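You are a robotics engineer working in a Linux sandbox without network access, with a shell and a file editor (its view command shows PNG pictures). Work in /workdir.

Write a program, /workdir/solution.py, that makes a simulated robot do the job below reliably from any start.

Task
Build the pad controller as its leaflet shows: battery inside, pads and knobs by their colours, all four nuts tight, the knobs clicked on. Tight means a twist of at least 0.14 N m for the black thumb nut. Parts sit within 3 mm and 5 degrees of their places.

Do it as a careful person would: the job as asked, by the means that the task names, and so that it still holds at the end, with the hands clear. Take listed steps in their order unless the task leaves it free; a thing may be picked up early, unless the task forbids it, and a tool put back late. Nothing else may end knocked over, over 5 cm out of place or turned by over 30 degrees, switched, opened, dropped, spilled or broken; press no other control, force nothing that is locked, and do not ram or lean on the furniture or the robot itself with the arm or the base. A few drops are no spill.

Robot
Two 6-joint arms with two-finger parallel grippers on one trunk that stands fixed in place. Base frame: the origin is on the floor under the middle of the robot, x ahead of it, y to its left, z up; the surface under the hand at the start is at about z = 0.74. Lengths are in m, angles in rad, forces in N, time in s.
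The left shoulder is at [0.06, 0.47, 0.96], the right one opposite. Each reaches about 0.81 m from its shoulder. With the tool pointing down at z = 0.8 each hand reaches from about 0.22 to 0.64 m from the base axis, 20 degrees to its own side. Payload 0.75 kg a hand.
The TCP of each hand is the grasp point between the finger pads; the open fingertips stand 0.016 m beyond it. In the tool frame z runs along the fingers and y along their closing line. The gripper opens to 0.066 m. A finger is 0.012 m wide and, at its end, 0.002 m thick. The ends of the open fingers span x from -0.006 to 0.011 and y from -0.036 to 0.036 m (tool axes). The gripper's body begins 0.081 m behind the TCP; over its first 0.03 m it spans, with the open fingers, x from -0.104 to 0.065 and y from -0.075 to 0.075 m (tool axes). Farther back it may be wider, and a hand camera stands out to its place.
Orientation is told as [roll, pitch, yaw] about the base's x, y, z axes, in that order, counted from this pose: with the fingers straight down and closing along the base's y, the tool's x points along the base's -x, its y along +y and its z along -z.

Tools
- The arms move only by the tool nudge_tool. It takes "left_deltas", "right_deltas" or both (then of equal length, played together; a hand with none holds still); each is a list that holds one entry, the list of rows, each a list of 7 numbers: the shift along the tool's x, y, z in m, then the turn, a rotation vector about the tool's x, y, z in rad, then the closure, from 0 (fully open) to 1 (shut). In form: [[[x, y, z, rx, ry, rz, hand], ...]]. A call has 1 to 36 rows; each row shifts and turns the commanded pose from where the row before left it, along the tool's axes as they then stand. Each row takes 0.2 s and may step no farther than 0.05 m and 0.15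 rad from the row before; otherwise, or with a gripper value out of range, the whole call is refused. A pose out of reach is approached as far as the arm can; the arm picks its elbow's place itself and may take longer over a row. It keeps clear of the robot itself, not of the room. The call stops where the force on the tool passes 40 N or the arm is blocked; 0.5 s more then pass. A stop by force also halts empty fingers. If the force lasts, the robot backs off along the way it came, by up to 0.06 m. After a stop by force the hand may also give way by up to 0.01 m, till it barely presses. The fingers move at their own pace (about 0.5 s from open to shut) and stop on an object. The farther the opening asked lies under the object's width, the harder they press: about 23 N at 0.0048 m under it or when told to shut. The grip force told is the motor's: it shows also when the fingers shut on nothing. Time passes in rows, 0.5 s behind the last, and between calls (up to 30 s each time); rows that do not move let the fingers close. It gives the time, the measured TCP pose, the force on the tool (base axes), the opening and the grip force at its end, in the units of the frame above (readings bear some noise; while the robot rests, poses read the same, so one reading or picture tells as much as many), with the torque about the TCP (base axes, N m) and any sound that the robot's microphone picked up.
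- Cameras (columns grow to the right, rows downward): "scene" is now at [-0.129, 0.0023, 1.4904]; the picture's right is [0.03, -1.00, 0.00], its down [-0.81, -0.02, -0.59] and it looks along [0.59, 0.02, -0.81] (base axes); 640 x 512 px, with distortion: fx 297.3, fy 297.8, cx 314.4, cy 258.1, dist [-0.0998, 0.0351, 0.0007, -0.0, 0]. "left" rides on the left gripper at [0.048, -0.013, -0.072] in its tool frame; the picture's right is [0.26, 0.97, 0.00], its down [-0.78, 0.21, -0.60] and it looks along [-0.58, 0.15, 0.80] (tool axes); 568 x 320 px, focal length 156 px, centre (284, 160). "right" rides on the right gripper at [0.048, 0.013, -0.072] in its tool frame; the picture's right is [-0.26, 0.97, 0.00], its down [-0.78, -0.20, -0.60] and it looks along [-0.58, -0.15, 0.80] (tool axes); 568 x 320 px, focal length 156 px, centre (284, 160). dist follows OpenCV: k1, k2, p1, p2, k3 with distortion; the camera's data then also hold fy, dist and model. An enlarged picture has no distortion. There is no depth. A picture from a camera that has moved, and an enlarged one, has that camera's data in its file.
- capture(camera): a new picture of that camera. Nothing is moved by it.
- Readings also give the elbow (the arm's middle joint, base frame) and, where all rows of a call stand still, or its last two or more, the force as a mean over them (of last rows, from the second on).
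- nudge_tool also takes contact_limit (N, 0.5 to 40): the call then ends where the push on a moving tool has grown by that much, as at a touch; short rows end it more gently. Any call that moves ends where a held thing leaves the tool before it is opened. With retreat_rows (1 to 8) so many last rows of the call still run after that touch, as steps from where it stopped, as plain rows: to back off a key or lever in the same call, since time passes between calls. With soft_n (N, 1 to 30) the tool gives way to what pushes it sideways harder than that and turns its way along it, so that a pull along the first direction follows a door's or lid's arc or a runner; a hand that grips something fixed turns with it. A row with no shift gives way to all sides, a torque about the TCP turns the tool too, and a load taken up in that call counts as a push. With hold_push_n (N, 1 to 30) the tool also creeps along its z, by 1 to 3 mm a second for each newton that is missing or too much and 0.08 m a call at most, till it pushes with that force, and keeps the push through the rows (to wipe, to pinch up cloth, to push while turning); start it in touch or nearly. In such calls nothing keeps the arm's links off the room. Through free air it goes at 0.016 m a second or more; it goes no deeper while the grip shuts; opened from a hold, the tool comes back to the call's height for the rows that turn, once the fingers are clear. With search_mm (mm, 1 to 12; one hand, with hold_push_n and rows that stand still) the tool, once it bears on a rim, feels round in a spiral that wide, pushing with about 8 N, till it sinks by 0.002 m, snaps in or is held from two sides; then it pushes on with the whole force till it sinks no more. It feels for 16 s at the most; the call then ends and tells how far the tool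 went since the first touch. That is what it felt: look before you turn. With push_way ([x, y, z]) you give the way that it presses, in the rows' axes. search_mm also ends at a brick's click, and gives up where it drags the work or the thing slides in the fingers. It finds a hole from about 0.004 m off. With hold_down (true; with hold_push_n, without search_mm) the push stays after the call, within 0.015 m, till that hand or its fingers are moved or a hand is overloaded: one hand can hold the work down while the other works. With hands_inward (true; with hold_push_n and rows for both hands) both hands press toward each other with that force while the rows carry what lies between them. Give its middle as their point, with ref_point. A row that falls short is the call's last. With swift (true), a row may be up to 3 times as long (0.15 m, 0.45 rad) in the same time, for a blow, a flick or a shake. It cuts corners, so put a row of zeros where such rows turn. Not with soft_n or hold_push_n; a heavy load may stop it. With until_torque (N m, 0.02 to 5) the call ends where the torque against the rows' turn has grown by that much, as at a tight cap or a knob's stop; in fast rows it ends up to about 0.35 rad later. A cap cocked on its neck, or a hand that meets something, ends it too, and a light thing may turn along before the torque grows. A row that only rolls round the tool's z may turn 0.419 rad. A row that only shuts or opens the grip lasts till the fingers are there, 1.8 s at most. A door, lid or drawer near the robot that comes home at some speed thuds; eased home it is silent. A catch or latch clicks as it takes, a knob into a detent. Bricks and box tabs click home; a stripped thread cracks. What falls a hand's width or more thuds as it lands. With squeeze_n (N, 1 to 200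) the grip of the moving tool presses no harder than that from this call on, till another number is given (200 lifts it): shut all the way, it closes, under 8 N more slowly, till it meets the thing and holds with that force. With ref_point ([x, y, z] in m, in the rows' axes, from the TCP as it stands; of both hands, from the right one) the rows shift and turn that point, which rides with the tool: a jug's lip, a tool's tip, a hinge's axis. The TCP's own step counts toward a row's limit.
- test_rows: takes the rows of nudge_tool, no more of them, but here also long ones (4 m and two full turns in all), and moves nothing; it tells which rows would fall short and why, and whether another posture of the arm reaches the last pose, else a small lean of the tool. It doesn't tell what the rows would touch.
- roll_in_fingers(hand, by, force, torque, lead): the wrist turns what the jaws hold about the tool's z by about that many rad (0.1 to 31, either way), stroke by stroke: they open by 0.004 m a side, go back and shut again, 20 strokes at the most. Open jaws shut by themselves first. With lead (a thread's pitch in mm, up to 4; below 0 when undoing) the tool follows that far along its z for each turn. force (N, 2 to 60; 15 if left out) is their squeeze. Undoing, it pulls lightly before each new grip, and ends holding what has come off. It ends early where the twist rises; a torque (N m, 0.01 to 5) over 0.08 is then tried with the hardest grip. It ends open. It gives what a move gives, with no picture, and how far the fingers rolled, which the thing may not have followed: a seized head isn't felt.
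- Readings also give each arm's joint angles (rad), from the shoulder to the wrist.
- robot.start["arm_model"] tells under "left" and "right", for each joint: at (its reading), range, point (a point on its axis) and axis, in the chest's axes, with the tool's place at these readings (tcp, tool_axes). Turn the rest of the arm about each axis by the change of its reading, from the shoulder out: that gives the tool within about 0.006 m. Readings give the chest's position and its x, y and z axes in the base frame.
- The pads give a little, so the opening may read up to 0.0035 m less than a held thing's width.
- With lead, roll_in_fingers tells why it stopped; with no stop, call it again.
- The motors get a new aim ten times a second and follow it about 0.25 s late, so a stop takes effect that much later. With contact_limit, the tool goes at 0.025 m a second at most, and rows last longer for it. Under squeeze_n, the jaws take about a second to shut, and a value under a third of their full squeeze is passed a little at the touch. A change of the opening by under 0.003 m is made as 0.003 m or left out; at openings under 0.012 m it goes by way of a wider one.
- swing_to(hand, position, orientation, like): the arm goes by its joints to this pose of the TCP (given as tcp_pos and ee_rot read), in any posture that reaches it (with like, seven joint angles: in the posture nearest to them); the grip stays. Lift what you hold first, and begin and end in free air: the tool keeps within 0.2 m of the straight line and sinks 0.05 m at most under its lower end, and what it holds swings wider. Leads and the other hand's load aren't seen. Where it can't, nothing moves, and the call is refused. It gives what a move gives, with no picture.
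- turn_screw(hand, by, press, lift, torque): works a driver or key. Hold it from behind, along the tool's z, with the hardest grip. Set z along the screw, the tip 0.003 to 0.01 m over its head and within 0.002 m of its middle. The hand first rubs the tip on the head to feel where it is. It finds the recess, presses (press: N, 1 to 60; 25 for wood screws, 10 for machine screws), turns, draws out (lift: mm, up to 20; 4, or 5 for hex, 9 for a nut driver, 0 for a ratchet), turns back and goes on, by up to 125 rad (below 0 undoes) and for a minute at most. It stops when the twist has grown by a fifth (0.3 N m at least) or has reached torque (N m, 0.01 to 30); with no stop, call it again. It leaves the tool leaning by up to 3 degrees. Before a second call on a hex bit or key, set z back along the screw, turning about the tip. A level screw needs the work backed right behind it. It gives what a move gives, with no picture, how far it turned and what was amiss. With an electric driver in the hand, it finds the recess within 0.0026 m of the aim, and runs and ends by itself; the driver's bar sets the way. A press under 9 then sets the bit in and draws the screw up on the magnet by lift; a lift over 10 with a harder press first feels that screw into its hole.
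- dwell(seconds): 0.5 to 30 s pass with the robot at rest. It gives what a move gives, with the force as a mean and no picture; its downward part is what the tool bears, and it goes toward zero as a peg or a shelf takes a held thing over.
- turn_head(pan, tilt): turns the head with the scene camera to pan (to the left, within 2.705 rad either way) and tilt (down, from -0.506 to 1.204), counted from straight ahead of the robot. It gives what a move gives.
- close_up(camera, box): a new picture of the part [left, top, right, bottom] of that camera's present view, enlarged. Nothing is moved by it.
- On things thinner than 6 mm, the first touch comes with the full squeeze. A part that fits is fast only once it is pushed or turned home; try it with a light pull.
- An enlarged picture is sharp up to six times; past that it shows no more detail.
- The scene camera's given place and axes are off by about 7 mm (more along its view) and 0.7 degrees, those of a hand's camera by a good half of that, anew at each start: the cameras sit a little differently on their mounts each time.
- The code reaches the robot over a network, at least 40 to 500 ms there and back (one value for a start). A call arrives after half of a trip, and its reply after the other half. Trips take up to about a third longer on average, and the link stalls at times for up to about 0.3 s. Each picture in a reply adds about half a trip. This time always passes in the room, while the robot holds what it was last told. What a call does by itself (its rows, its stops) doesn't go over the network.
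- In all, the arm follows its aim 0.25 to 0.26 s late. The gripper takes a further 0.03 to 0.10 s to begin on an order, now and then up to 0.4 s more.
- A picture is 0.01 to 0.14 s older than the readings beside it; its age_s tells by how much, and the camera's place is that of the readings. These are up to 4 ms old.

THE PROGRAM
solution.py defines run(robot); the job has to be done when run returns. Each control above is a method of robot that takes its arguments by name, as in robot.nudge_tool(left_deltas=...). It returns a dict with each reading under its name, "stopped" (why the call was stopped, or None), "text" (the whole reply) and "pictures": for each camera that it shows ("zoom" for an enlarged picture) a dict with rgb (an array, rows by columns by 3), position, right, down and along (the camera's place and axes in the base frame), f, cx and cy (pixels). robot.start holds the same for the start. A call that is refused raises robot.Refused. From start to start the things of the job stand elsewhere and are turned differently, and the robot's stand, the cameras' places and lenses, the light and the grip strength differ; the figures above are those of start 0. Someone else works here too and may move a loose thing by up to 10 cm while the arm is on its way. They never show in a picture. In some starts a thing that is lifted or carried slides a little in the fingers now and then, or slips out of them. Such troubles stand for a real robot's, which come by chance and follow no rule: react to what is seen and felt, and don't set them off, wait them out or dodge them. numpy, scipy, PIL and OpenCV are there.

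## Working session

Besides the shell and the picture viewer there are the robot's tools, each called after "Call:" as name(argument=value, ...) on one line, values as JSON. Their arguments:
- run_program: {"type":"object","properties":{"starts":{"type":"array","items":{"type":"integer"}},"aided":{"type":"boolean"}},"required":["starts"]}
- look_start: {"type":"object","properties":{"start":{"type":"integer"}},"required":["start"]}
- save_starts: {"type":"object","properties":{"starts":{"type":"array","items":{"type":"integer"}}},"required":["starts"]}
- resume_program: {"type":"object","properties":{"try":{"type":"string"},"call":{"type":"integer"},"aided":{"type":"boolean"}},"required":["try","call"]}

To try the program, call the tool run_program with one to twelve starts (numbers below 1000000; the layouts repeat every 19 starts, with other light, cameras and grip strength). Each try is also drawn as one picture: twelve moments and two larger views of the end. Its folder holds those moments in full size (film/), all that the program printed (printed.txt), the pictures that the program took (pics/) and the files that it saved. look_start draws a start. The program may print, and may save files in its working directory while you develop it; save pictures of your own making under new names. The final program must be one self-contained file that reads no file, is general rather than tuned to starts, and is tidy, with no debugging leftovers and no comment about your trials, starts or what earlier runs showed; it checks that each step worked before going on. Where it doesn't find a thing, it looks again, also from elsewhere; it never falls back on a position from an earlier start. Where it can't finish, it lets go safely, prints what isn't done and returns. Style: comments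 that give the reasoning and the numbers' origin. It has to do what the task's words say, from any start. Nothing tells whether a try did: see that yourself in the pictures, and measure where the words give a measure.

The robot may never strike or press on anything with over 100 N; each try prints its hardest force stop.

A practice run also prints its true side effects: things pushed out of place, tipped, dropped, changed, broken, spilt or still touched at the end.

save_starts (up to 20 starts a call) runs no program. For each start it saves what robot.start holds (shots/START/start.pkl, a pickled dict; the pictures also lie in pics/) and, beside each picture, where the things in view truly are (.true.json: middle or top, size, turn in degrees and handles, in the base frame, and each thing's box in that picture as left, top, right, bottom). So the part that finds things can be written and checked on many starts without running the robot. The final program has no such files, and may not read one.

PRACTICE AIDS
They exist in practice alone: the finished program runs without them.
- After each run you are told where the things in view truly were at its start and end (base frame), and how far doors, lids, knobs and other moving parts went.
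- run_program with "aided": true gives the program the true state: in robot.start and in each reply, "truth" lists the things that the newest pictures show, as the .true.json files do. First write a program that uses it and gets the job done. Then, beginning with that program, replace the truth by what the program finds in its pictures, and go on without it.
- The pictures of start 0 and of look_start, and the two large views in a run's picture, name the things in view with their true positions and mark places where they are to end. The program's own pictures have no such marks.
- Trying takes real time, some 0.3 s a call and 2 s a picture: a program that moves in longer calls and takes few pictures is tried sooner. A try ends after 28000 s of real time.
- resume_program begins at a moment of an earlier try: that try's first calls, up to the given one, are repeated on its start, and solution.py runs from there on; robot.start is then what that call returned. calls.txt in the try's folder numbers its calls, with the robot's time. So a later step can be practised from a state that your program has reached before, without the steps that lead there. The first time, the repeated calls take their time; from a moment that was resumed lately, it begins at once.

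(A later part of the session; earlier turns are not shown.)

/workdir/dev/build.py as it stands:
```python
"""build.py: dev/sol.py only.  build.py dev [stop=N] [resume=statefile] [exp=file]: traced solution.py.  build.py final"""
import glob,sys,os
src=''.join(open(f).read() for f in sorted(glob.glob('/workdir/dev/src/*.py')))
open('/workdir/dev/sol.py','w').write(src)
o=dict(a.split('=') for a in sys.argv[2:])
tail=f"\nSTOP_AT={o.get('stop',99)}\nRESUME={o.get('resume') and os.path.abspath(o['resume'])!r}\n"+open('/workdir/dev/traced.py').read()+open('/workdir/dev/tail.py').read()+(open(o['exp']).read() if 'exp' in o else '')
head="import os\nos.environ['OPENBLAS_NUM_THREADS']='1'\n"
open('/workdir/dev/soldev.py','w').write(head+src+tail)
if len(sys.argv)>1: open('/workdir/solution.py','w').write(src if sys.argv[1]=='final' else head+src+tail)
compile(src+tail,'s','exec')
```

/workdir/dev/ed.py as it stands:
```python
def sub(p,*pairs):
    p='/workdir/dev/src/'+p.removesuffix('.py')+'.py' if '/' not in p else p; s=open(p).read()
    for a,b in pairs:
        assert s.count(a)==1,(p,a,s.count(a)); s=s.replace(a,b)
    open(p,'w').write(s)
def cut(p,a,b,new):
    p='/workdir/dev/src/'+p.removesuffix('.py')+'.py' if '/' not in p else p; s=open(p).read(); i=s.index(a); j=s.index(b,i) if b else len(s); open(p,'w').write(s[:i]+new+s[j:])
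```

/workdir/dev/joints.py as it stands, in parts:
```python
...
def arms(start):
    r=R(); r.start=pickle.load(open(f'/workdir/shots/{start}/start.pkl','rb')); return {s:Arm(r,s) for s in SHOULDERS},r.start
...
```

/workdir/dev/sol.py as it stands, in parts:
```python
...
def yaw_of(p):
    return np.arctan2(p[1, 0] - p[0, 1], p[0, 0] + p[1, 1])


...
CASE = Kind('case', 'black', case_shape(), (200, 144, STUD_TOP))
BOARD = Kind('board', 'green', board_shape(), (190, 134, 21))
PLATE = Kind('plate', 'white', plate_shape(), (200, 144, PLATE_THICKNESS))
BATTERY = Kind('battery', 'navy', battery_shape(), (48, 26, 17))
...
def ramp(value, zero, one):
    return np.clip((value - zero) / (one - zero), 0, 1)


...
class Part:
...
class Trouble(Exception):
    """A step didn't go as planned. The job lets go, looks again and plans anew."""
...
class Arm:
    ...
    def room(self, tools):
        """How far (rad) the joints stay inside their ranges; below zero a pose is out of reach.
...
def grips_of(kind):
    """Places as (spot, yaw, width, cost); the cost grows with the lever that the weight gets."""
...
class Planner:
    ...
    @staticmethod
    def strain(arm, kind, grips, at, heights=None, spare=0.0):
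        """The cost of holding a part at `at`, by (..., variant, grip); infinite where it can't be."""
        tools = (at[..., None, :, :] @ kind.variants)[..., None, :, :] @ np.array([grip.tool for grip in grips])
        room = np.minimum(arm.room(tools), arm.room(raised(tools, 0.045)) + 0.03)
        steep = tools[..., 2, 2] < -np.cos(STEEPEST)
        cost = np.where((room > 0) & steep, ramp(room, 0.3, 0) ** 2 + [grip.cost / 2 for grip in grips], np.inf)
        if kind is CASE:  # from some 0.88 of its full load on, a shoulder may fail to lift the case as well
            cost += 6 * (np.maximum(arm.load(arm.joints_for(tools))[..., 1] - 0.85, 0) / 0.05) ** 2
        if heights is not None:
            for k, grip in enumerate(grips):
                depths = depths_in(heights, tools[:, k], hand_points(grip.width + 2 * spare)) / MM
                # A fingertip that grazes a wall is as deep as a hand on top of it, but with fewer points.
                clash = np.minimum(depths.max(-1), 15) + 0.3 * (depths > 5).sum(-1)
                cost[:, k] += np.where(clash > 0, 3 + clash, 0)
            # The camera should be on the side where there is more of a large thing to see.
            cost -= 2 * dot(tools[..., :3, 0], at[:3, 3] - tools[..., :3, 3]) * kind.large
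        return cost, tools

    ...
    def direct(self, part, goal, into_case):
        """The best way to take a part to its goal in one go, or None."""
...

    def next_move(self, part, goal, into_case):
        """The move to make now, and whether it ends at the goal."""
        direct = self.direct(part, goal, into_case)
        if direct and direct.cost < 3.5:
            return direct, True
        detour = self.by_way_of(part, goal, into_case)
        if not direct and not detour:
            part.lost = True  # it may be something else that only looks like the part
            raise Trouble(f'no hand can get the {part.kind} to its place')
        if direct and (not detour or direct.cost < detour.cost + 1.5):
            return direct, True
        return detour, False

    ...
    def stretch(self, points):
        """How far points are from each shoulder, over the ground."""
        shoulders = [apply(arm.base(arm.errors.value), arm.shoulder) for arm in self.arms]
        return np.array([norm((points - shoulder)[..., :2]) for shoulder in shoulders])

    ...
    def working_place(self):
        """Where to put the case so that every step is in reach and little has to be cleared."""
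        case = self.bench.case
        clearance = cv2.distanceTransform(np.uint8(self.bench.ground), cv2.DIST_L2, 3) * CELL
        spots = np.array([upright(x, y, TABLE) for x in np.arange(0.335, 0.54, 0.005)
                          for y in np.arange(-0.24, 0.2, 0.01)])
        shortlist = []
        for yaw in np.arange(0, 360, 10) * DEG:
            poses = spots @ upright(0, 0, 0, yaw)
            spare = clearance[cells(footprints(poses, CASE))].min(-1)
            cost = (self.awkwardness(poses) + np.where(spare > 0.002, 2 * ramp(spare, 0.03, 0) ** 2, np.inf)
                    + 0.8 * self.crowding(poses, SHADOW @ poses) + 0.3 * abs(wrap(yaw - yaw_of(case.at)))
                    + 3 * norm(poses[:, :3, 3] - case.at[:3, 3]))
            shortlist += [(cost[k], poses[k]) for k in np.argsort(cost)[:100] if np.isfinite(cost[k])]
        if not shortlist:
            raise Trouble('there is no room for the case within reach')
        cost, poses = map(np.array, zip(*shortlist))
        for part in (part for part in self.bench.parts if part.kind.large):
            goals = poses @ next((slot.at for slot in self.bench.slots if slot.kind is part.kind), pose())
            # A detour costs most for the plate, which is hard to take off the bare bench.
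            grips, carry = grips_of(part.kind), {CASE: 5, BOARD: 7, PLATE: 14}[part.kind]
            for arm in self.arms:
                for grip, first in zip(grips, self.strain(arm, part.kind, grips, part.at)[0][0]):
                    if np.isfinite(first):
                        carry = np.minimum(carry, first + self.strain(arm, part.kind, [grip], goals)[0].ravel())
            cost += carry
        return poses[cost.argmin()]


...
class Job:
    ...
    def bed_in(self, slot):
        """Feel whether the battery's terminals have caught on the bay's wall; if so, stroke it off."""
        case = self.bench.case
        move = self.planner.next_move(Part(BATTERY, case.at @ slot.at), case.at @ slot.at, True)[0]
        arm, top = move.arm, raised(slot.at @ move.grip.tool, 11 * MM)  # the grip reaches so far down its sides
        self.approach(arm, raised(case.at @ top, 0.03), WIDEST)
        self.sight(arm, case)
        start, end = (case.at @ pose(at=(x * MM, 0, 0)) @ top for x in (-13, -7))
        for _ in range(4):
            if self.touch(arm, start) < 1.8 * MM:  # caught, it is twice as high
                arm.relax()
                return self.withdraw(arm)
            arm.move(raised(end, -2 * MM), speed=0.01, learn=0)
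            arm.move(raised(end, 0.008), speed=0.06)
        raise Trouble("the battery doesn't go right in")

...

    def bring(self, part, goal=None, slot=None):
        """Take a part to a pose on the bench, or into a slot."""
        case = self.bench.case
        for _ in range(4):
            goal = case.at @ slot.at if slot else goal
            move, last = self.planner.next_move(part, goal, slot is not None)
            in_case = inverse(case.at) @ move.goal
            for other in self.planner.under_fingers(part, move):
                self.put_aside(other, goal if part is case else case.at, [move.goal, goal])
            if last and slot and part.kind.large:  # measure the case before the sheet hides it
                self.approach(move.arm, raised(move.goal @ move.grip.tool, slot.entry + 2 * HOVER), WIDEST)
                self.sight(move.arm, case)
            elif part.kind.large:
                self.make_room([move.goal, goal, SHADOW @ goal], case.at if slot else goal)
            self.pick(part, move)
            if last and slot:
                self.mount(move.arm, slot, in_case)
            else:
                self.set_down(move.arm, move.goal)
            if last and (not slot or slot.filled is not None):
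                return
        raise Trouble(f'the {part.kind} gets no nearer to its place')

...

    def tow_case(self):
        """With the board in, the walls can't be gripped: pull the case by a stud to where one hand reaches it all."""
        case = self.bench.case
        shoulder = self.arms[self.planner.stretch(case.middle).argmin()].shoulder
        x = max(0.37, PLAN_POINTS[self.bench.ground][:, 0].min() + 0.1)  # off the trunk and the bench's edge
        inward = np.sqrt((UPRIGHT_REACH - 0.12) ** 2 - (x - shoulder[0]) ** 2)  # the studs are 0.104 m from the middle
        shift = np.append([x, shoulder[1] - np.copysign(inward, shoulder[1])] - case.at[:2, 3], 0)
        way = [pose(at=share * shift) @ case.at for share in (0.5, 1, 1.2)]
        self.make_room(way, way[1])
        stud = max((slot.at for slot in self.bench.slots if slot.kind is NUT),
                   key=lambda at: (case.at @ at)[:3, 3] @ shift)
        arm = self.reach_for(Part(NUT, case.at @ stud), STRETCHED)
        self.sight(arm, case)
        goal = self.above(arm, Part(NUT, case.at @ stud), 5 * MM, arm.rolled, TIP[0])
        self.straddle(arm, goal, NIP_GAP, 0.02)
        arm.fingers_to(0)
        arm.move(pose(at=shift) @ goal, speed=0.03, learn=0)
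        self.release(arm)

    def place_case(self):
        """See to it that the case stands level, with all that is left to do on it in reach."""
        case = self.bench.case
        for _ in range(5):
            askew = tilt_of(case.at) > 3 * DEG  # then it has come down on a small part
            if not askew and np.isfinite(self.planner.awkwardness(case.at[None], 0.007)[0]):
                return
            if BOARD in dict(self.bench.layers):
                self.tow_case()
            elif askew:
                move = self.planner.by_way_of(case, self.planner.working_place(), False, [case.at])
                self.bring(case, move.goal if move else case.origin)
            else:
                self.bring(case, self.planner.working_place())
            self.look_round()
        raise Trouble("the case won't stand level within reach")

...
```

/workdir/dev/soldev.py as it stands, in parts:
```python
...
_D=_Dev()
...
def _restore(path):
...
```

```bash
cd /workdir && cat > /tmp/e.py <<'E'
import sys; sys.path.insert(0,'dev')
from ed import *
sub('75_planning',
("""    def strain(arm, kind, grips, at, heights=None, spare=0.0):
""","""    def strain(arm, kind, grips, at, heights=None, spare=0.0, caution=1):
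"""),
("""        cost = np.where((room > 0) & steep, ramp(room, 0.3, 0) ** 2 + [grip.cost / 2 for grip in grips], np.inf)
""","""        cost = caution * ramp(room, 0.3, 0) ** 2 + [grip.cost / 2 for grip in grips]
        cost = np.where((room > 0) & steep, cost, np.inf)
"""),
("""        \"\"\"The move to make now, and whether it ends at the goal.\"\"\"
""","""        \"\"\"The move to make now, or None, and whether it ends at the goal.\"\"\"
"""),
("""        if not direct and not detour:
            part.lost = True  # it may be something else that only looks like the part
            raise Trouble(f'no hand can get the {part.kind} to its place')
""",""),
("""            # A detour costs most for the plate, which is hard to take off the bare bench.
            grips, carry = grips_of(part.kind), {CASE: 5, BOARD: 7, PLATE: 14}[part.kind]
            for arm in self.arms:
                for grip, first in zip(grips, self.strain(arm, part.kind, grips, part.at)[0][0]):
                    if np.isfinite(first):
                        carry = np.minimum(carry, first + self.strain(arm, part.kind, [grip], goals)[0].ravel())
""","""            # A detour costs most for the plate, which is hard to take off the bare bench. So its move needs
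            # reach to spare: the case lands some millimetres off.
            carry, caution = {CASE: (5, 1), BOARD: (7, 1), PLATE: (18, 5)}[part.kind]
            for arm, grip in itertools.product(self.arms, grips_of(part.kind)):
                strain = functools.partial(self.strain, arm, part.kind, [grip], caution=caution)
                first = strain(part.at)[0].item()
                if np.isfinite(first):
                    carry = np.minimum(carry, first + strain(goals)[0].ravel())
"""))
sub('80_job',
("""        move = self.planner.next_move(Part(BATTERY, case.at @ slot.at), case.at @ slot.at, True)[0]
""","""        move = self.next_move(Part(BATTERY, case.at @ slot.at), case.at @ slot.at, True)[0]
"""),
("""    def bring(self, part, goal=None, slot=None):
""","""    def next_move(self, part, goal, into_case):
        move, last = self.planner.next_move(part, goal, into_case)
        if move:
            return move, last
        if into_case and part.kind.large:  # for the next attempt, take the case to the hand that reaches the sheet
            self.tow_case(part.middle)
        part.lost = True  # it may be something else that only looks like the part
        raise Trouble(f'no hand can get the {part.kind} to its place')

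    def bring(self, part, goal=None, slot=None):
"""),
("""            move, last = self.planner.next_move(part, goal, slot is not None)
""","""            move, last = self.next_move(part, goal, slot is not None)
"""),
("""    def tow_case(self):
        \"\"\"With the board in, the walls can't be gripped: pull the case by a stud to where one hand reaches it all.\"\"\"
        case = self.bench.case
        shoulder = self.arms[self.planner.stretch(case.middle).argmin()].shoulder
""","""    def tow_case(self, point):
        \"\"\"Pull the case by a stud to where the hand that is nearer a point reaches it all.\"\"\"
        case = self.bench.case
        shoulder = self.arms[self.planner.stretch(point).argmin()].shoulder
"""),
("""            if BOARD in dict(self.bench.layers):
                self.tow_case()
""","""            if BOARD in dict(self.bench.layers):  # then the walls can't be gripped
                self.tow_case(case.middle)
"""))
E
python /tmp/e.py && python dev/build.py && cat > /tmp/alt.py <<'E'
import sys,glob,re,os; sys.path.insert(0,'dev')
import numpy as np, soldev as S
from multiprocessing import Pool
S._D.robot=None; S._D.txt=open('/dev/null','w')
best={}
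for d in sorted(glob.glob('runs/0[34]*_start*')):
    st=sorted(glob.glob(d+'/state_*slot0.pkl'))
    if st and int(d[5:8])>=37: best[int(d.split('start')[1])%19]=st[0]
_strain=S.Planner.strain
def go(k):
    res=[]
    for old in (1,0):
        S.Planner.strain=staticmethod((lambda *a,caution=1:_strain(*a)) if old else _strain)
        job=S._restore(best[k]); P=job.planner; case=job.bench.case
        goal=P.working_place(); s=f'({goal[0,3]*1e3:.0f},{goal[1,3]*1e3:.0f},{S.yaw_of(goal)/S.DEG:.0f}) '
        m=P.direct(case,goal,False); s+='c:'+(f'{m.cost:.1f} ' if m else 'None ')
        case.at=goal; job.bench.loose=[p for p in job.bench.loose if p.kind.large]
        for n in (1,10):
            slot=job.bench.slots[n]; part=[p for p in job.bench.loose if p.kind is slot.kind][0]
            m=P.direct(part,goal@slot.at,True); job.bench.loose.remove(part)
            s+=f'{m.arm.side[0]}{m.grip.lean/S.DEG:.0f}:'+'/'.join(f'{float(m.arm.room(a@m.grip.tool)):.2f}' for a in (m.start,m.goal))+' ' if m else 'None '
        res.append(s)
    return f'{k:2d} '+' | '.join(f'{s:55s}' for s in res)
with Pool(2) as p:
    for r in p.map(go,sorted(best)): print(r)
E
time python /tmp/alt.py
```

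```text
 0 (345,-20,-90) c:2.3 l-10:0.29/0.16 r-10:0.31/0.39       | (345,-20,-90) c:2.3 l-10:0.29/0.16 r-10:0.31/0.39      
 1 (340,-40,-90) c:2.8 l10:0.45/0.18 r-10:0.31/0.42        | (340,-40,-90) c:2.8 l10:0.45/0.18 r-10:0.31/0.42       
 2 (355,-30,90) c:2.3 l0:0.26/0.20 r-20:0.16/0.16          | (350,-40,90) c:2.3 l0:0.26/0.18 r-20:0.16/0.20         
 3 (385,-60,90) c:None l-10:0.21/0.16 r-28:0.00/0.03       | (385,-60,90) c:None l-10:0.21/0.16 r-28:0.00/0.03      
 4 (430,-10,90) c:None l28:0.05/0.29 r-10:0.07/0.14        | (455,-240,0) c:3.9 None r-10:0.18/0.42                 
 5 (350,-50,90) c:0.9 l-20:0.13/0.21 r-10:0.16/0.28        | (345,-70,90) c:0.9 l-20:0.13/0.25 r-10:0.16/0.35       
 6 (350,-30,90) c:2.6 l0:0.47/0.19 r0:0.24/0.33            | (350,-40,90) c:2.6 l-10:0.21/0.28 r0:0.24/0.36         
 7 (360,-10,90) c:0.9 l0:0.32/0.13 r0:0.22/0.24            | (355,-10,90) c:0.9 l10:0.18/0.22 r0:0.22/0.25          
 8 (385,0,90) c:None l-10:0.28/0.31 r0:0.11/0.19           | (375,0,90) c:None l0:0.37/0.21 r0:0.11/0.22            
 9 (385,-50,90) c:3.6 l-10:0.28/0.20 r-20:0.19/0.11        | (380,-50,90) c:3.6 l-10:0.28/0.21 r-20:0.19/0.12       
10 (335,-30,-90) c:2.2 l10:0.36/0.25 r0:0.23/0.36          | (335,-30,-90) c:2.2 l10:0.36/0.25 r0:0.23/0.36         
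11 (340,30,90) c:2.0 l0:0.33/0.40 r0:0.25/0.14             | (360,-40,100) c:1.9 l-10:0.24/0.24 r0:0.25/0.35        
12 (355,10,180) c:3.0 l-20:0.11/0.19 r0:0.19/0.24          | (340,-20,-90) c:2.5 l-20:0.15/0.28 r-10:0.31/0.39      
13 (340,0,90) c:3.1 l28:0.01/0.09 r-10:0.21/0.13           | (340,0,90) c:3.1 l28:0.01/0.09 r-10:0.21/0.13          
14 (365,10,180) c:3.2 l10:0.29/0.13 r0:0.15/0.22           | (365,10,180) c:3.2 l10:0.29/0.13 r0:0.15/0.22          
15 (380,-20,100) c:2.0 l-10:0.41/0.30 r0:0.21/0.27         | (380,-20,100) c:2.0 l-10:0.41/0.30 r0:0.21/0.27        
16 (365,0,180) c:2.9 l-10:0.20/0.11 r-10:0.24/0.21         | (365,0,180) c:2.9 l-10:0.20/0.11 r-10:0.24/0.21        
17 (340,-30,-90) c:1.4 l10:0.41/0.20 r0:0.22/0.31          | (340,-30,-90) c:1.4 l10:0.41/0.20 r0:0.22/0.31         
18 (340,0,-90) c:2.4 l0:0.23/0.16 r-10:0.34/0.28           | (340,0,-90) c:2.4 l0:0.23/0.16 r-10:0.34/0.28          
real	1m34.679s
user	2m53.560s
sys	0m2.646s
```

```bash
cd /workdir && cat dev/src/75_planning* 
```

```text
# ---------------------------------------------------------------------------------------------
# Planning. Pointing straight down, the hands don't reach the case where it stands, and they share
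# only a small patch of the bench. So the case is first brought nearer, hands may lean, and a part
# that one hand can't take all the way is set down where the other can.
# ---------------------------------------------------------------------------------------------

UPRIGHT_REACH, LEANING_REACH = 0.586, 0.668  # from a shoulder, with the elbow still bent
PICK_SPARE, RELEASE_SPARE = 4.5 * MM, 2.2 * MM  # between each open finger and the part
LEANS = np.array([0, 10, -10, 20, -20, 28, -28, 36, -36]) * DEG
STEEPEST = 39 * DEG  # leaning any more, the gripper's body would touch the bench
SHADOW = pose(at=(0.03, 0, 0))  # so far behind the case, head and hands can't get at a part


class Grip:
    """A way to hold a part: the fingertips meet at `spot` (mm) and lean about their closing line."""

    def __init__(self, spot, yaw, lean, width, cost):
        pinch = TIP - [0, 0, 4 * MM]
        self.tool = pose(rot_z(yaw * DEG) @ rot_y(lean) @ DOWNWARD, np.array(spot) * MM) @ pose(at=-pinch)
        self.tool[2, 3] += (4 * np.cos(lean) + 5 * abs(np.sin(lean)) - 4) * MM  # the tips' corners go no lower
        self.lean, self.width = lean, width * MM
        self.cost = cost + (lean / (30 * DEG)) ** 2


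def grips_of(kind):
    """Places as (spot, yaw, width, cost); the cost grows with the lever that the weight gets."""
    if kind is CASE:
        places = [((x, side * 70.6, 22), 0, 2.8, abs(x) / 60) for side in (-1, 1) for x in range(-50, 51, 25)]
        places += [((side * 98.6, y, 22), 90, 2.8, 0.8 + abs(y) / 60) for side in (-1, 1) for y in range(-24, 25, 12)]
        places += [((x, y, 29), yaw, width, cost + 0.7) for (x, y, _), yaw, width, cost in places]
    elif kind is BOARD:
        places = [((x, 45, 6.6), 0, 12.3, abs(x) / 30) for x in (-29, 0, 29)] + [((0, 45, 6.6), 90, 12.3, 1.5)]
    elif kind is PLATE:
        places = [((x, -20, 1.3), 0, 15, 0.2) for x in (-18, 18)]
        places += [((x, 2, 1.3), 90, 7, abs(x) / 50) for x in (-36, 0, 36)]
    else:
        height = dict(battery=10, pad=9, nut=9, knob=7.5)[kind.name] if kind.proper is kind else kind.middle[2] / MM
        # Beside a wall, only the fingers' edges get as far as a part's middle.
        places = [((x, 0, height), 0, kind.size[1] / MM, abs(x)) for x in (0, -3.5, 3.5)]
    return [Grip(spot, yaw + more, lean, width, cost)
            for spot, yaw, width, cost in places for more in ((0, 180) if kind.turns == 1 else (0,)) for lean in LEANS]


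def outline_points(outline, spacing):
    return np.vstack([np.linspace(a, b, 1 + int(norm(b - a) / spacing), endpoint=False)
                      for a, b in zip(outline, np.roll(outline, -1, 0))])


def hand_points(gap, spacing=4 * MM):
    """Points all round the fingers, and round the gripper's body as the task gives it."""
    rings = [level(rectangle(0.169, 0.15, -0.0195), -0.078), level(rectangle(0.04, 0.07, 0.048), -0.066)]
    for corners in hand_shape(gap).solids:
        rings += [corners[4:] + share * (corners[:4] - corners[4:]) for share in (0, 0.05, 0.1, 0.16, 0.25, 0.4, 0.6)]
    return np.vstack([outline_points(ring, spacing) for ring in rings])


def depths_in(heights, tools, points):
    """How far under the tops of the things on the bench the points are, for each tool pose."""
    spots = points @ np.swapaxes(tools[..., :3, :3], -1, -2) + tools[..., None, :3, 3]
    return heights[cells(spots)] - spots[..., 2]


def footprints(poses, kind):
    grid = np.array([[x, y, 0] for x in np.linspace(-0.5, 0.5, 3 + 10 * kind.large)
                     for y in np.linspace(-0.5, 0.5, 3 + 6 * kind.large)]) * kind.size
    return grid @ np.swapaxes(poses[:, :3, :3], 1, 2) + poses[:, None, :3, 3]


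def in_the_way(poses, part):
    """Whether a small part lies where a large one at these poses would be, or the fingers round it."""
    local = (part.middle - poses[..., None, :3, 3]) @ poses[..., :3, :3]
    beyond = norm(np.maximum(np.abs(local[..., 0, :2]) - CASE.size[:2] / 2, 0))
    return beyond < norm(part.kind.size[:2]) / 2 + 0.014


class Move:
    """One hand takes a part, whose pose counts as `start`, and puts it at `goal`."""

    def __init__(self, cost, arm, grip, start, goal):
        self.cost, self.arm, self.grip, self.start, self.goal = cost, arm, grip, start, goal


class Planner:
    def __init__(self, bench, arms):
        self.bench, self.arms = bench, arms

    @staticmethod
    def strain(arm, kind, grips, at, heights=None, spare=0.0, caution=1):
        """The cost of holding a part at `at`, by (..., variant, grip); infinite where it can't be."""
        tools = (at[..., None, :, :] @ kind.variants)[..., None, :, :] @ np.array([grip.tool for grip in grips])
        room = np.minimum(arm.room(tools), arm.room(raised(tools, 0.045)) + 0.03)
        steep = tools[..., 2, 2] < -np.cos(STEEPEST)
        cost = caution * ramp(room, 0.3, 0) ** 2 + [grip.cost / 2 for grip in grips]
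        cost = np.where((room > 0) & steep, cost, np.inf)
        if kind is CASE:  # from some 0.88 of its full load on, a shoulder may fail to lift the case as well
            cost += 6 * (np.maximum(arm.load(arm.joints_for(tools))[..., 1] - 0.85, 0) / 0.05) ** 2
        if heights is not None:
            for k, grip in enumerate(grips):
                depths = depths_in(heights, tools[:, k], hand_points(grip.width + 2 * spare)) / MM
                # A fingertip that grazes a wall is as deep as a hand on top of it, but with fewer points.
                clash = np.minimum(depths.max(-1), 15) + 0.3 * (depths > 5).sum(-1)
                cost[:, k] += np.where(clash > 0, 3 + clash, 0)
            # The camera should be on the side where there is more of a large thing to see.
            cost -= 2 * dot(tools[..., :3, 0], at[:3, 3] - tools[..., :3, 3]) * kind.large
        return cost, tools

    def ends(self, arm, part, grips, goal, into_case):
        heights = self.bench.heights(None if part.kind is CASE else part, 1.5 * MM)  # the case's studs are in the way
        first, first_tools = self.strain(arm, part.kind, grips, part.at, heights, PICK_SPARE)
        if not into_case:  # a place on the bench isn't measured closely, and one for a large part is yet to be cleared
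            heights = None if part.kind.large else self.bench.heights(part, 6 * MM)
        last, last_tools = self.strain(arm, part.kind, grips, goal, None if part.kind is PLATE else heights,
                                       RELEASE_SPARE if into_case else PICK_SPARE)
        if into_case:
            last += 0.5 - 5 * dot(last_tools[..., :3, 0], self.bench.case.at[:3, 3] - goal[:3, 3])
            if part.kind.round:  # these have least play, and an upright hand is the more exact
                last += [0.5 * (grip.lean != 0) for grip in grips]
        return first, last, arm.joints_for(first_tools)[..., 5], arm.joints_for(last_tools)[..., 5]

    def direct(self, part, goal, into_case):
        """The best way to take a part to its goal in one go, or None."""
        grips, moves = grips_of(part.kind), []
        for arm in self.arms:
            first, last, first_roll, last_roll = self.ends(arm, part, grips, goal, into_case)
            cost = first[:, None] + last + 0.05 * np.abs(first_roll[:, None] - last_roll)
            i, j, k = np.unravel_index(cost.argmin(), cost.shape)
            variants = part.kind.variants
            moves.append(Move(cost[i, j, k], arm, grips[k], part.at @ variants[i], goal @ variants[j]))
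        best = min(moves, key=lambda move: move.cost)
        return best if np.isfinite(best.cost) else None

    def crowding(self, *places):
        """How many small parts are in the way of a large one at any of the places, for arrays of these."""
        places = np.array(np.broadcast_arrays(*places))
        return sum((in_the_way(places, part).any(0) for part in self.bench.loose if not part.kind.large),
                   np.zeros(places.shape[1:-2]))

    def free_poses(self, part, reserved=()):
        """Poses on the bench at which the part has room, and how much more room than it needs.

        Small parts don't count against a large one. Nothing is put where the case would hide it.
        """
        free = np.uint8(self.bench.ground)
        for other in self.bench.loose:
            if other is not part and (other.kind.large or not part.kind.large):
                paint(free, other.corners, 0)
        for at in [*reserved] + [self.bench.case.at, SHADOW @ self.bench.case.at] * (part.kind is not CASE):
            paint(free, framed(apply(at, CASE.corners), 0.008 * (not part.kind.large)), 0)
        clearance = cv2.distanceTransform(free, cv2.DIST_L2, 3) * CELL
        step = 0.025 if part.kind.large else 0.02
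        poses = np.array([upright(x, y, TABLE, yaw)
                          for x in np.arange(0.3, 0.62, step)  # nearer, the trunk is in the way
                          for y in np.arange(-0.54, 0.54, step)
                          for yaw in np.arange(0, 360 / part.kind.turns, 30) * DEG])
        spare = clearance[cells(footprints(poses, part.kind))].min(-1) - (0.006 if part.kind.large else 0.014)
        return poses[spare > 0], spare[spare > 0]

    def by_way_of(self, part, goal, into_case, reserved=()):
        """The best move to a free place from which one more move gets the part to its goal."""
        poses, spare = self.free_poses(part, reserved)
        grips = grips_of(part.kind)
        there, onward = np.full((2, len(poses)), np.inf)
        for arm in self.arms:
            first, last = (cost.min(0) for cost in self.ends(arm, part, grips, goal, into_case)[:2])
            for k in np.flatnonzero(np.isfinite(np.minimum(first, last))):
                cost = self.strain(arm, part.kind, grips[k:k + 1], poses)[0].min((1, 2), initial=np.inf)
                there, onward = np.minimum(there, first[k] + cost), np.minimum(onward, cost + last[k])
        way = norm(poses[:, :3, 3] - part.at[:3, 3]) + norm(poses[:, :3, 3] - goal[:3, 3])
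        extra = way + 0.7 * ramp(spare, 0.022, 0)
        if part.kind.large:
            extra += self.crowding(poses, goal, SHADOW @ goal) - self.crowding(goal, SHADOW @ goal)
        cost, best = there + onward + extra, None
        for k in np.argsort(cost)[:40]:
            if cost[k] + 1 >= (best.cost if best else np.inf):
                break
            move = self.direct(part, poses[k], False)
            if part.kind.large:
                move.cost = cost[k]
            else:  # for speed, the costs so far leave out what the hands would touch there
                move.cost += self.direct(Part(part.kind, poses[k]), goal, into_case).cost + extra[k]
            if not best or move.cost < best.cost:
                best = move
        return best

    def next_move(self, part, goal, into_case):
        """The move to make now, or None, and whether it ends at the goal."""
        direct = self.direct(part, goal, into_case)
        if direct and direct.cost < 3.5:
            return direct, True
        detour = self.by_way_of(part, goal, into_case)
        if direct and (not detour or direct.cost < detour.cost + 1.5):
            return direct, True
        return detour, False

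    def under_fingers(self, part, move):
        """The small parts on which the fingers would come down."""
        tool, points = move.start @ move.grip.tool, hand_points(move.grip.width + 2 * PICK_SPARE)
        return [other for other in self.bench.loose if other is not part and not other.kind.large
                and depths_in(relief([other], 0), tool, points).max() > 3 * MM]

    def place_for_load(self, arm, part, held):
        """Where to put down a part that is in the hand: where it came from, or as near there as is free."""
        under = self.bench.heights(part, 3 * MM)[cells(footprints(part.origin[None], part.kind))]
        if arm.room(part.origin @ inverse(held)) > -0.1 and (part.kind.large or under.max() < TABLE + MM):
            return part.origin
        poses = self.free_poses(part)[0]
        poses = poses[part.kind.large * self.crowding(poses) == 0]
        poses = (poses[:, None] @ part.kind.variants).reshape(-1, 4, 4)
        poses = poses[arm.room(poses @ inverse(held)) > 0.1]
        return min(poses, key=lambda at: norm(twist_between(part.origin, at) * [1, 1, 1, 0, 0, 0.02]),
                   default=part.origin)

    def clear_of_things(self, part, held, at):
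        """`at`, unless a leaning hand would touch something there: then a small part is let down askew."""
        tool = at @ inverse(held)
        if part.kind.large or depths_in(self.bench.heights(part, 3 * MM), tool, hand_points(NUT.size[0])).max() < 0:
            return at
        at = pose(rot_z(yaw_of(tool @ pose(DOWNWARD))) @ DOWNWARD @ held[:3, :3], at[:3, 3])
        return raised(at, TABLE - apply(at, part.kind.corners)[:, 2].min())

    def tipping_place(self, part):
        """A pose on the bench from which a toppled part falls on its next face."""
        poses, spare = self.free_poses(part)
        poses = (poses[:, None] @ part.kind.variants).reshape(-1, 4, 4) @ part.kind.tipped
        spare, grips = np.repeat(spare, part.kind.turns), grips_of(part.kind)
        heights, best = self.bench.heights(part, 5 * MM), (np.inf, None)
        for arm, stretch in zip(self.arms, self.stretch(part.middle)):
            for grip in (grip for grip in grips if abs(grip.lean) == LEANS.max()):
                tools = poses @ grip.tool
                cost = 10 * stretch + 3 * norm(poses[:, :3, 3] - part.middle) + 2 * ramp(spare, 0.04, 0)
                able = np.flatnonzero((arm.room(tools) > 0.2) & (tools[:, 2, 2] < -np.cos(STEEPEST)))
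                for k in able[np.argsort(cost[able])]:
                    if depths_in(heights, tools[k], hand_points(WIDEST)).max() < 0:
                        best = min(best, (cost[k], poses[k]), key=lambda option: option[0])
                        break
        if best[1] is None:
            raise Trouble(f'there is no room to stand the {part.kind} up')
        return best[1]

    def stretch(self, points):
        """How far points are from each shoulder, over the ground."""
        shoulders = [apply(arm.base(arm.errors.value), arm.shoulder) for arm in self.arms]
        return np.array([norm((points - shoulder)[..., :2]) for shoulder in shoulders])

    def awkwardness(self, poses, leeway=0.0):
        """For poses of the case, roughly how many hand-overs the rest of the job would take."""
        cost = np.zeros(len(poses))
        for slot in self.bench.to_do:
            spot = slot.at[:3, 3] + [0, 0.045 * (slot.kind is BOARD), 0]
            over = self.stretch(poses[:, :3, :3] @ spot + poses[:, :3, 3])
            over -= UPRIGHT_REACH if slot.kind.round else LEANING_REACH - 0.03 * slot.kind.large
            cost += np.where(over.min(0) > leeway, np.inf, 1.5 * ramp(over.min(0), -0.04, 0) ** 4)
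            places = [part.middle for part in self.bench.loose if part.kind.name == slot.kind.name]
            if places:
                nearer = self.stretch(np.mean(places, 0)).argmin()
                cost += (4 if slot.kind.large else 0.6) * ramp(over[nearer], -0.04, 0.01)
        return cost

    def working_place(self):
        """Where to put the case so that every step is in reach and little has to be cleared."""
        case = self.bench.case
        clearance = cv2.distanceTransform(np.uint8(self.bench.ground), cv2.DIST_L2, 3) * CELL
        spots = np.array([upright(x, y, TABLE) for x in np.arange(0.335, 0.54, 0.005)
                          for y in np.arange(-0.24, 0.2, 0.01)])
        shortlist = []
        for yaw in np.arange(0, 360, 10) * DEG:
            poses = spots @ upright(0, 0, 0, yaw)
            spare = clearance[cells(footprints(poses, CASE))].min(-1)
            cost = (self.awkwardness(poses) + np.where(spare > 0.002, 2 * ramp(spare, 0.03, 0) ** 2, np.inf)
                    + 0.8 * self.crowding(poses, SHADOW @ poses) + 0.3 * abs(wrap(yaw - yaw_of(case.at)))
                    + 3 * norm(poses[:, :3, 3] - case.at[:3, 3]))
            shortlist += [(cost[k], poses[k]) for k in np.argsort(cost)[:100] if np.isfinite(cost[k])]
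        if not shortlist:
            raise Trouble('there is no room for the case within reach')
        cost, poses = map(np.array, zip(*shortlist))
        for part in (part for part in self.bench.parts if part.kind.large):
            goals = poses @ next((slot.at for slot in self.bench.slots if slot.kind is part.kind), pose())
            # A detour costs most for the plate, which is hard to take off the bare bench. So its move needs
            # reach to spare: the case lands some millimetres off.
            carry, caution = {CASE: (5, 1), BOARD: (7, 1), PLATE: (18, 5)}[part.kind]
            for arm, grip in itertools.product(self.arms, grips_of(part.kind)):
                strain = functools.partial(self.strain, arm, part.kind, [grip], caution=caution)
                first = strain(part.at)[0].item()
                if np.isfinite(first):
                    carry = np.minimum(carry, first + strain(goals)[0].ravel())
            cost += carry
        return poses[cost.argmin()]
```

```bash
cd /workdir && ls dev dev/src && cat /tmp/alt.py; cat /tmp/m3.py; diff -r dev/src dev/src_bak16
```

```text
dev:
__pycache__
before.sh
build.py
check_end.py
dry.py
ed.py
ends.py
exp
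fake.py
final_032.py
joints.py
judge.py
kin.py
lag.py
mont.py
mounts.py
pecks.py
pics.py
pm.py
pushes.py
raw.py
rec.py
refit.py
replay.py
show.py
slips.py
sol.py
soldev.py
solution_run044.py
solution_run048.py
src
src_bak10
src_bak11
src_bak12
src_bak13
src_bak14
src_bak15
src_bak16
src_bak6
src_bak7
src_bak8
src_bak9
surveys.py
t_cal.py
t_comb.py
t_comb2.py
t_detect.py
t_fing.py
t_large.py
tail.py
tools.py
traced.py

dev/src:
10_geometry.py
20_shapes.py
30_parts.py
40_fit.py
50_finding.py
60_arm.py
70_bench.py
75_planning.py
80_job.py
import sys,glob,re,os; sys.path.insert(0,'dev')
import numpy as np, soldev as S
from multiprocessing import Pool
S._D.robot=None; S._D.txt=open('/dev/null','w')
best={}
for d in sorted(glob.glob('runs/0[34]*_start*')):
    st=sorted(glob.glob(d+'/state_*slot0.pkl'))
    if st and int(d[5:8])>=37: best[int(d.split('start')[1])%19]=st[0]
_strain=S.Planner.strain
def go(k):
    res=[]
    for old in (1,0):
        S.Planner.strain=staticmethod((lambda *a,caution=1:_strain(*a)) if old else _strain)
        job=S._restore(best[k]); P=job.planner; case=job.bench.case
        goal=P.working_place(); s=f'({goal[0,3]*1e3:.0f},{goal[1,3]*1e3:.0f},{S.yaw_of(goal)/S.DEG:.0f}) '
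        m=P.direct(case,goal,False); s+='c:'+(f'{m.cost:.1f} ' if m else 'None ')
        case.at=goal; job.bench.loose=[p for p in job.bench.loose if p.kind.large]
        for n in (1,10):
            slot=job.bench.slots[n]; part=[p for p in job.bench.loose if p.kind is slot.kind][0]
            m=P.direct(part,goal@slot.at,True); job.bench.loose.remove(part)
            s+=f'{m.arm.side[0]}{m.grip.lean/S.DEG:.0f}:'+'/'.join(f'{float(m.arm.room(a@m.grip.tool)):.2f}' for a in (m.start,m.goal))+' ' if m else 'None '
        res.append(s)
    return f'{k:2d} '+' | '.join(f'{s:55s}' for s in res)
with Pool(2) as p:
    for r in p.map(go,sorted(best)): print(r)
import sys,glob; sys.path.insert(0,'dev')
import numpy as np, soldev as S
from soldev import *
S._D.robot=None; S._D.txt=open('/dev/null','w'); np.set_printoptions(precision=2,suppress=True)
job=S._restore(sorted(glob.glob('runs/046_start250/state_*slot10.pkl'))[0]); P=job.planner; b=job.bench
plate=[p for p in b.loose if p.kind is PLATE][0]; slot=b.slots[10]; c0=b.case.at
arm=[a for a in job.arms if a.side=='right'][0]
for dx,dy in ((0,0),(3,3),(6,6),(0,10),(10,10),(-15,-60)):
    b.case.at=pose(at=(dx*MM,dy*MM,0))@c0
    m=P.direct(plate,b.case.at@slot.at,True)
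    if m:
        ts=[a@m.grip.tool for a in (m.start,m.goal)]
        print(dx,dy,round(m.cost,1),round(m.grip.lean/DEG),[round(float(arm.room(t)),2) for t in ts],arm.joints_for(ts[1]))
    else: print(dx,dy,None,P.by_way_of(plate,b.case.at@slot.at,True))
diff -r dev/src/70_bench.py dev/src_bak16/70_bench.py
95d94
<         best = Fit(pose())
106,108c105
<             best = found if found.support > best.support else best
<         # Under glare the board's outline, a third of its edges, is too pale to count as green.
<         return best if top is BOARD and best.support > 0.48 else None
---
>         return None
diff -r dev/src/75_planning.py dev/src_bak16/75_planning.py
90c90
<     def strain(arm, kind, grips, at, heights=None, spare=0.0, caution=1):
---
>     def strain(arm, kind, grips, at, heights=None, spare=0.0):
95,96c95
<         cost = caution * ramp(room, 0.3, 0) ** 2 + [grip.cost / 2 for grip in grips]
<         cost = np.where((room > 0) & steep, cost, np.inf)
---
>         cost = np.where((room > 0) & steep, ramp(room, 0.3, 0) ** 2 + [grip.cost / 2 for grip in grips], np.inf)
188c187
<         """The move to make now, or None, and whether it ends at the goal."""
---
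>         """The move to make now, and whether it ends at the goal."""
192a192,194
>         if not direct and not detour:
>             part.lost = True  # it may be something else that only looks like the part
>             raise Trouble(f'no hand can get the {part.kind} to its place')
280,287c282,287
<             # A detour costs most for the plate, which is hard to take off the bare bench. So its move needs
<             # reach to spare: the case lands some millimetres off.
<             carry, caution = {CASE: (5, 1), BOARD: (7, 1), PLATE: (18, 5)}[part.kind]
<             for arm, grip in itertools.product(self.arms, grips_of(part.kind)):
<                 strain = functools.partial(self.strain, arm, part.kind, [grip], caution=caution)
<                 first = strain(part.at)[0].item()
<                 if np.isfinite(first):
<                     carry = np.minimum(carry, first + strain(goals)[0].ravel())
---
>             # A detour costs most for the plate, which is hard to take off the bare bench.
>             grips, carry = grips_of(part.kind), {CASE: 5, BOARD: 7, PLATE: 14}[part.kind]
>             for arm in self.arms:
>                 for grip, first in zip(grips, self.strain(arm, part.kind, grips, part.at)[0][0]):
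>                     if np.isfinite(first):
>                         carry = np.minimum(carry, first + self.strain(arm, part.kind, [grip], goals)[0].ravel())
diff -r dev/src/80_job.py dev/src_bak16/80_job.py
468c468
<         move = self.next_move(Part(BATTERY, case.at @ slot.at), case.at @ slot.at, True)[0]
---
>         move = self.planner.next_move(Part(BATTERY, case.at @ slot.at), case.at @ slot.at, True)[0]
528,536d527
<     def next_move(self, part, goal, into_case):
<         move, last = self.planner.next_move(part, goal, into_case)
<         if move:
<             return move, last
<         if into_case and part.kind.large:  # for the next attempt, take the case to the hand that reaches the sheet
<             self.tow_case(part.middle)
<         part.lost = True  # it may be something else that only looks like the part
<         raise Trouble(f'no hand can get the {part.kind} to its place')
< 
542c533
<             move, last = self.next_move(part, goal, slot is not None)
---
>             move, last = self.planner.next_move(part, goal, slot is not None)
592,593c583,584
<     def tow_case(self, point):
<         """Pull the case by a stud to where the hand that is nearer a point reaches it all."""
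---
>     def tow_case(self):
>         """With the board in, the walls can't be gripped: pull the case by a stud to where one hand reaches it all."""
595c586
<         shoulder = self.arms[self.planner.stretch(point).argmin()].shoulder
---
>         shoulder = self.arms[self.planner.stretch(case.middle).argmin()].shoulder
618,619c609,610
<             if BOARD in dict(self.bench.layers):  # then the walls can't be gripped
<                 self.tow_case(case.middle)
---
>             if BOARD in dict(self.bench.layers):
>                 self.tow_case()
```

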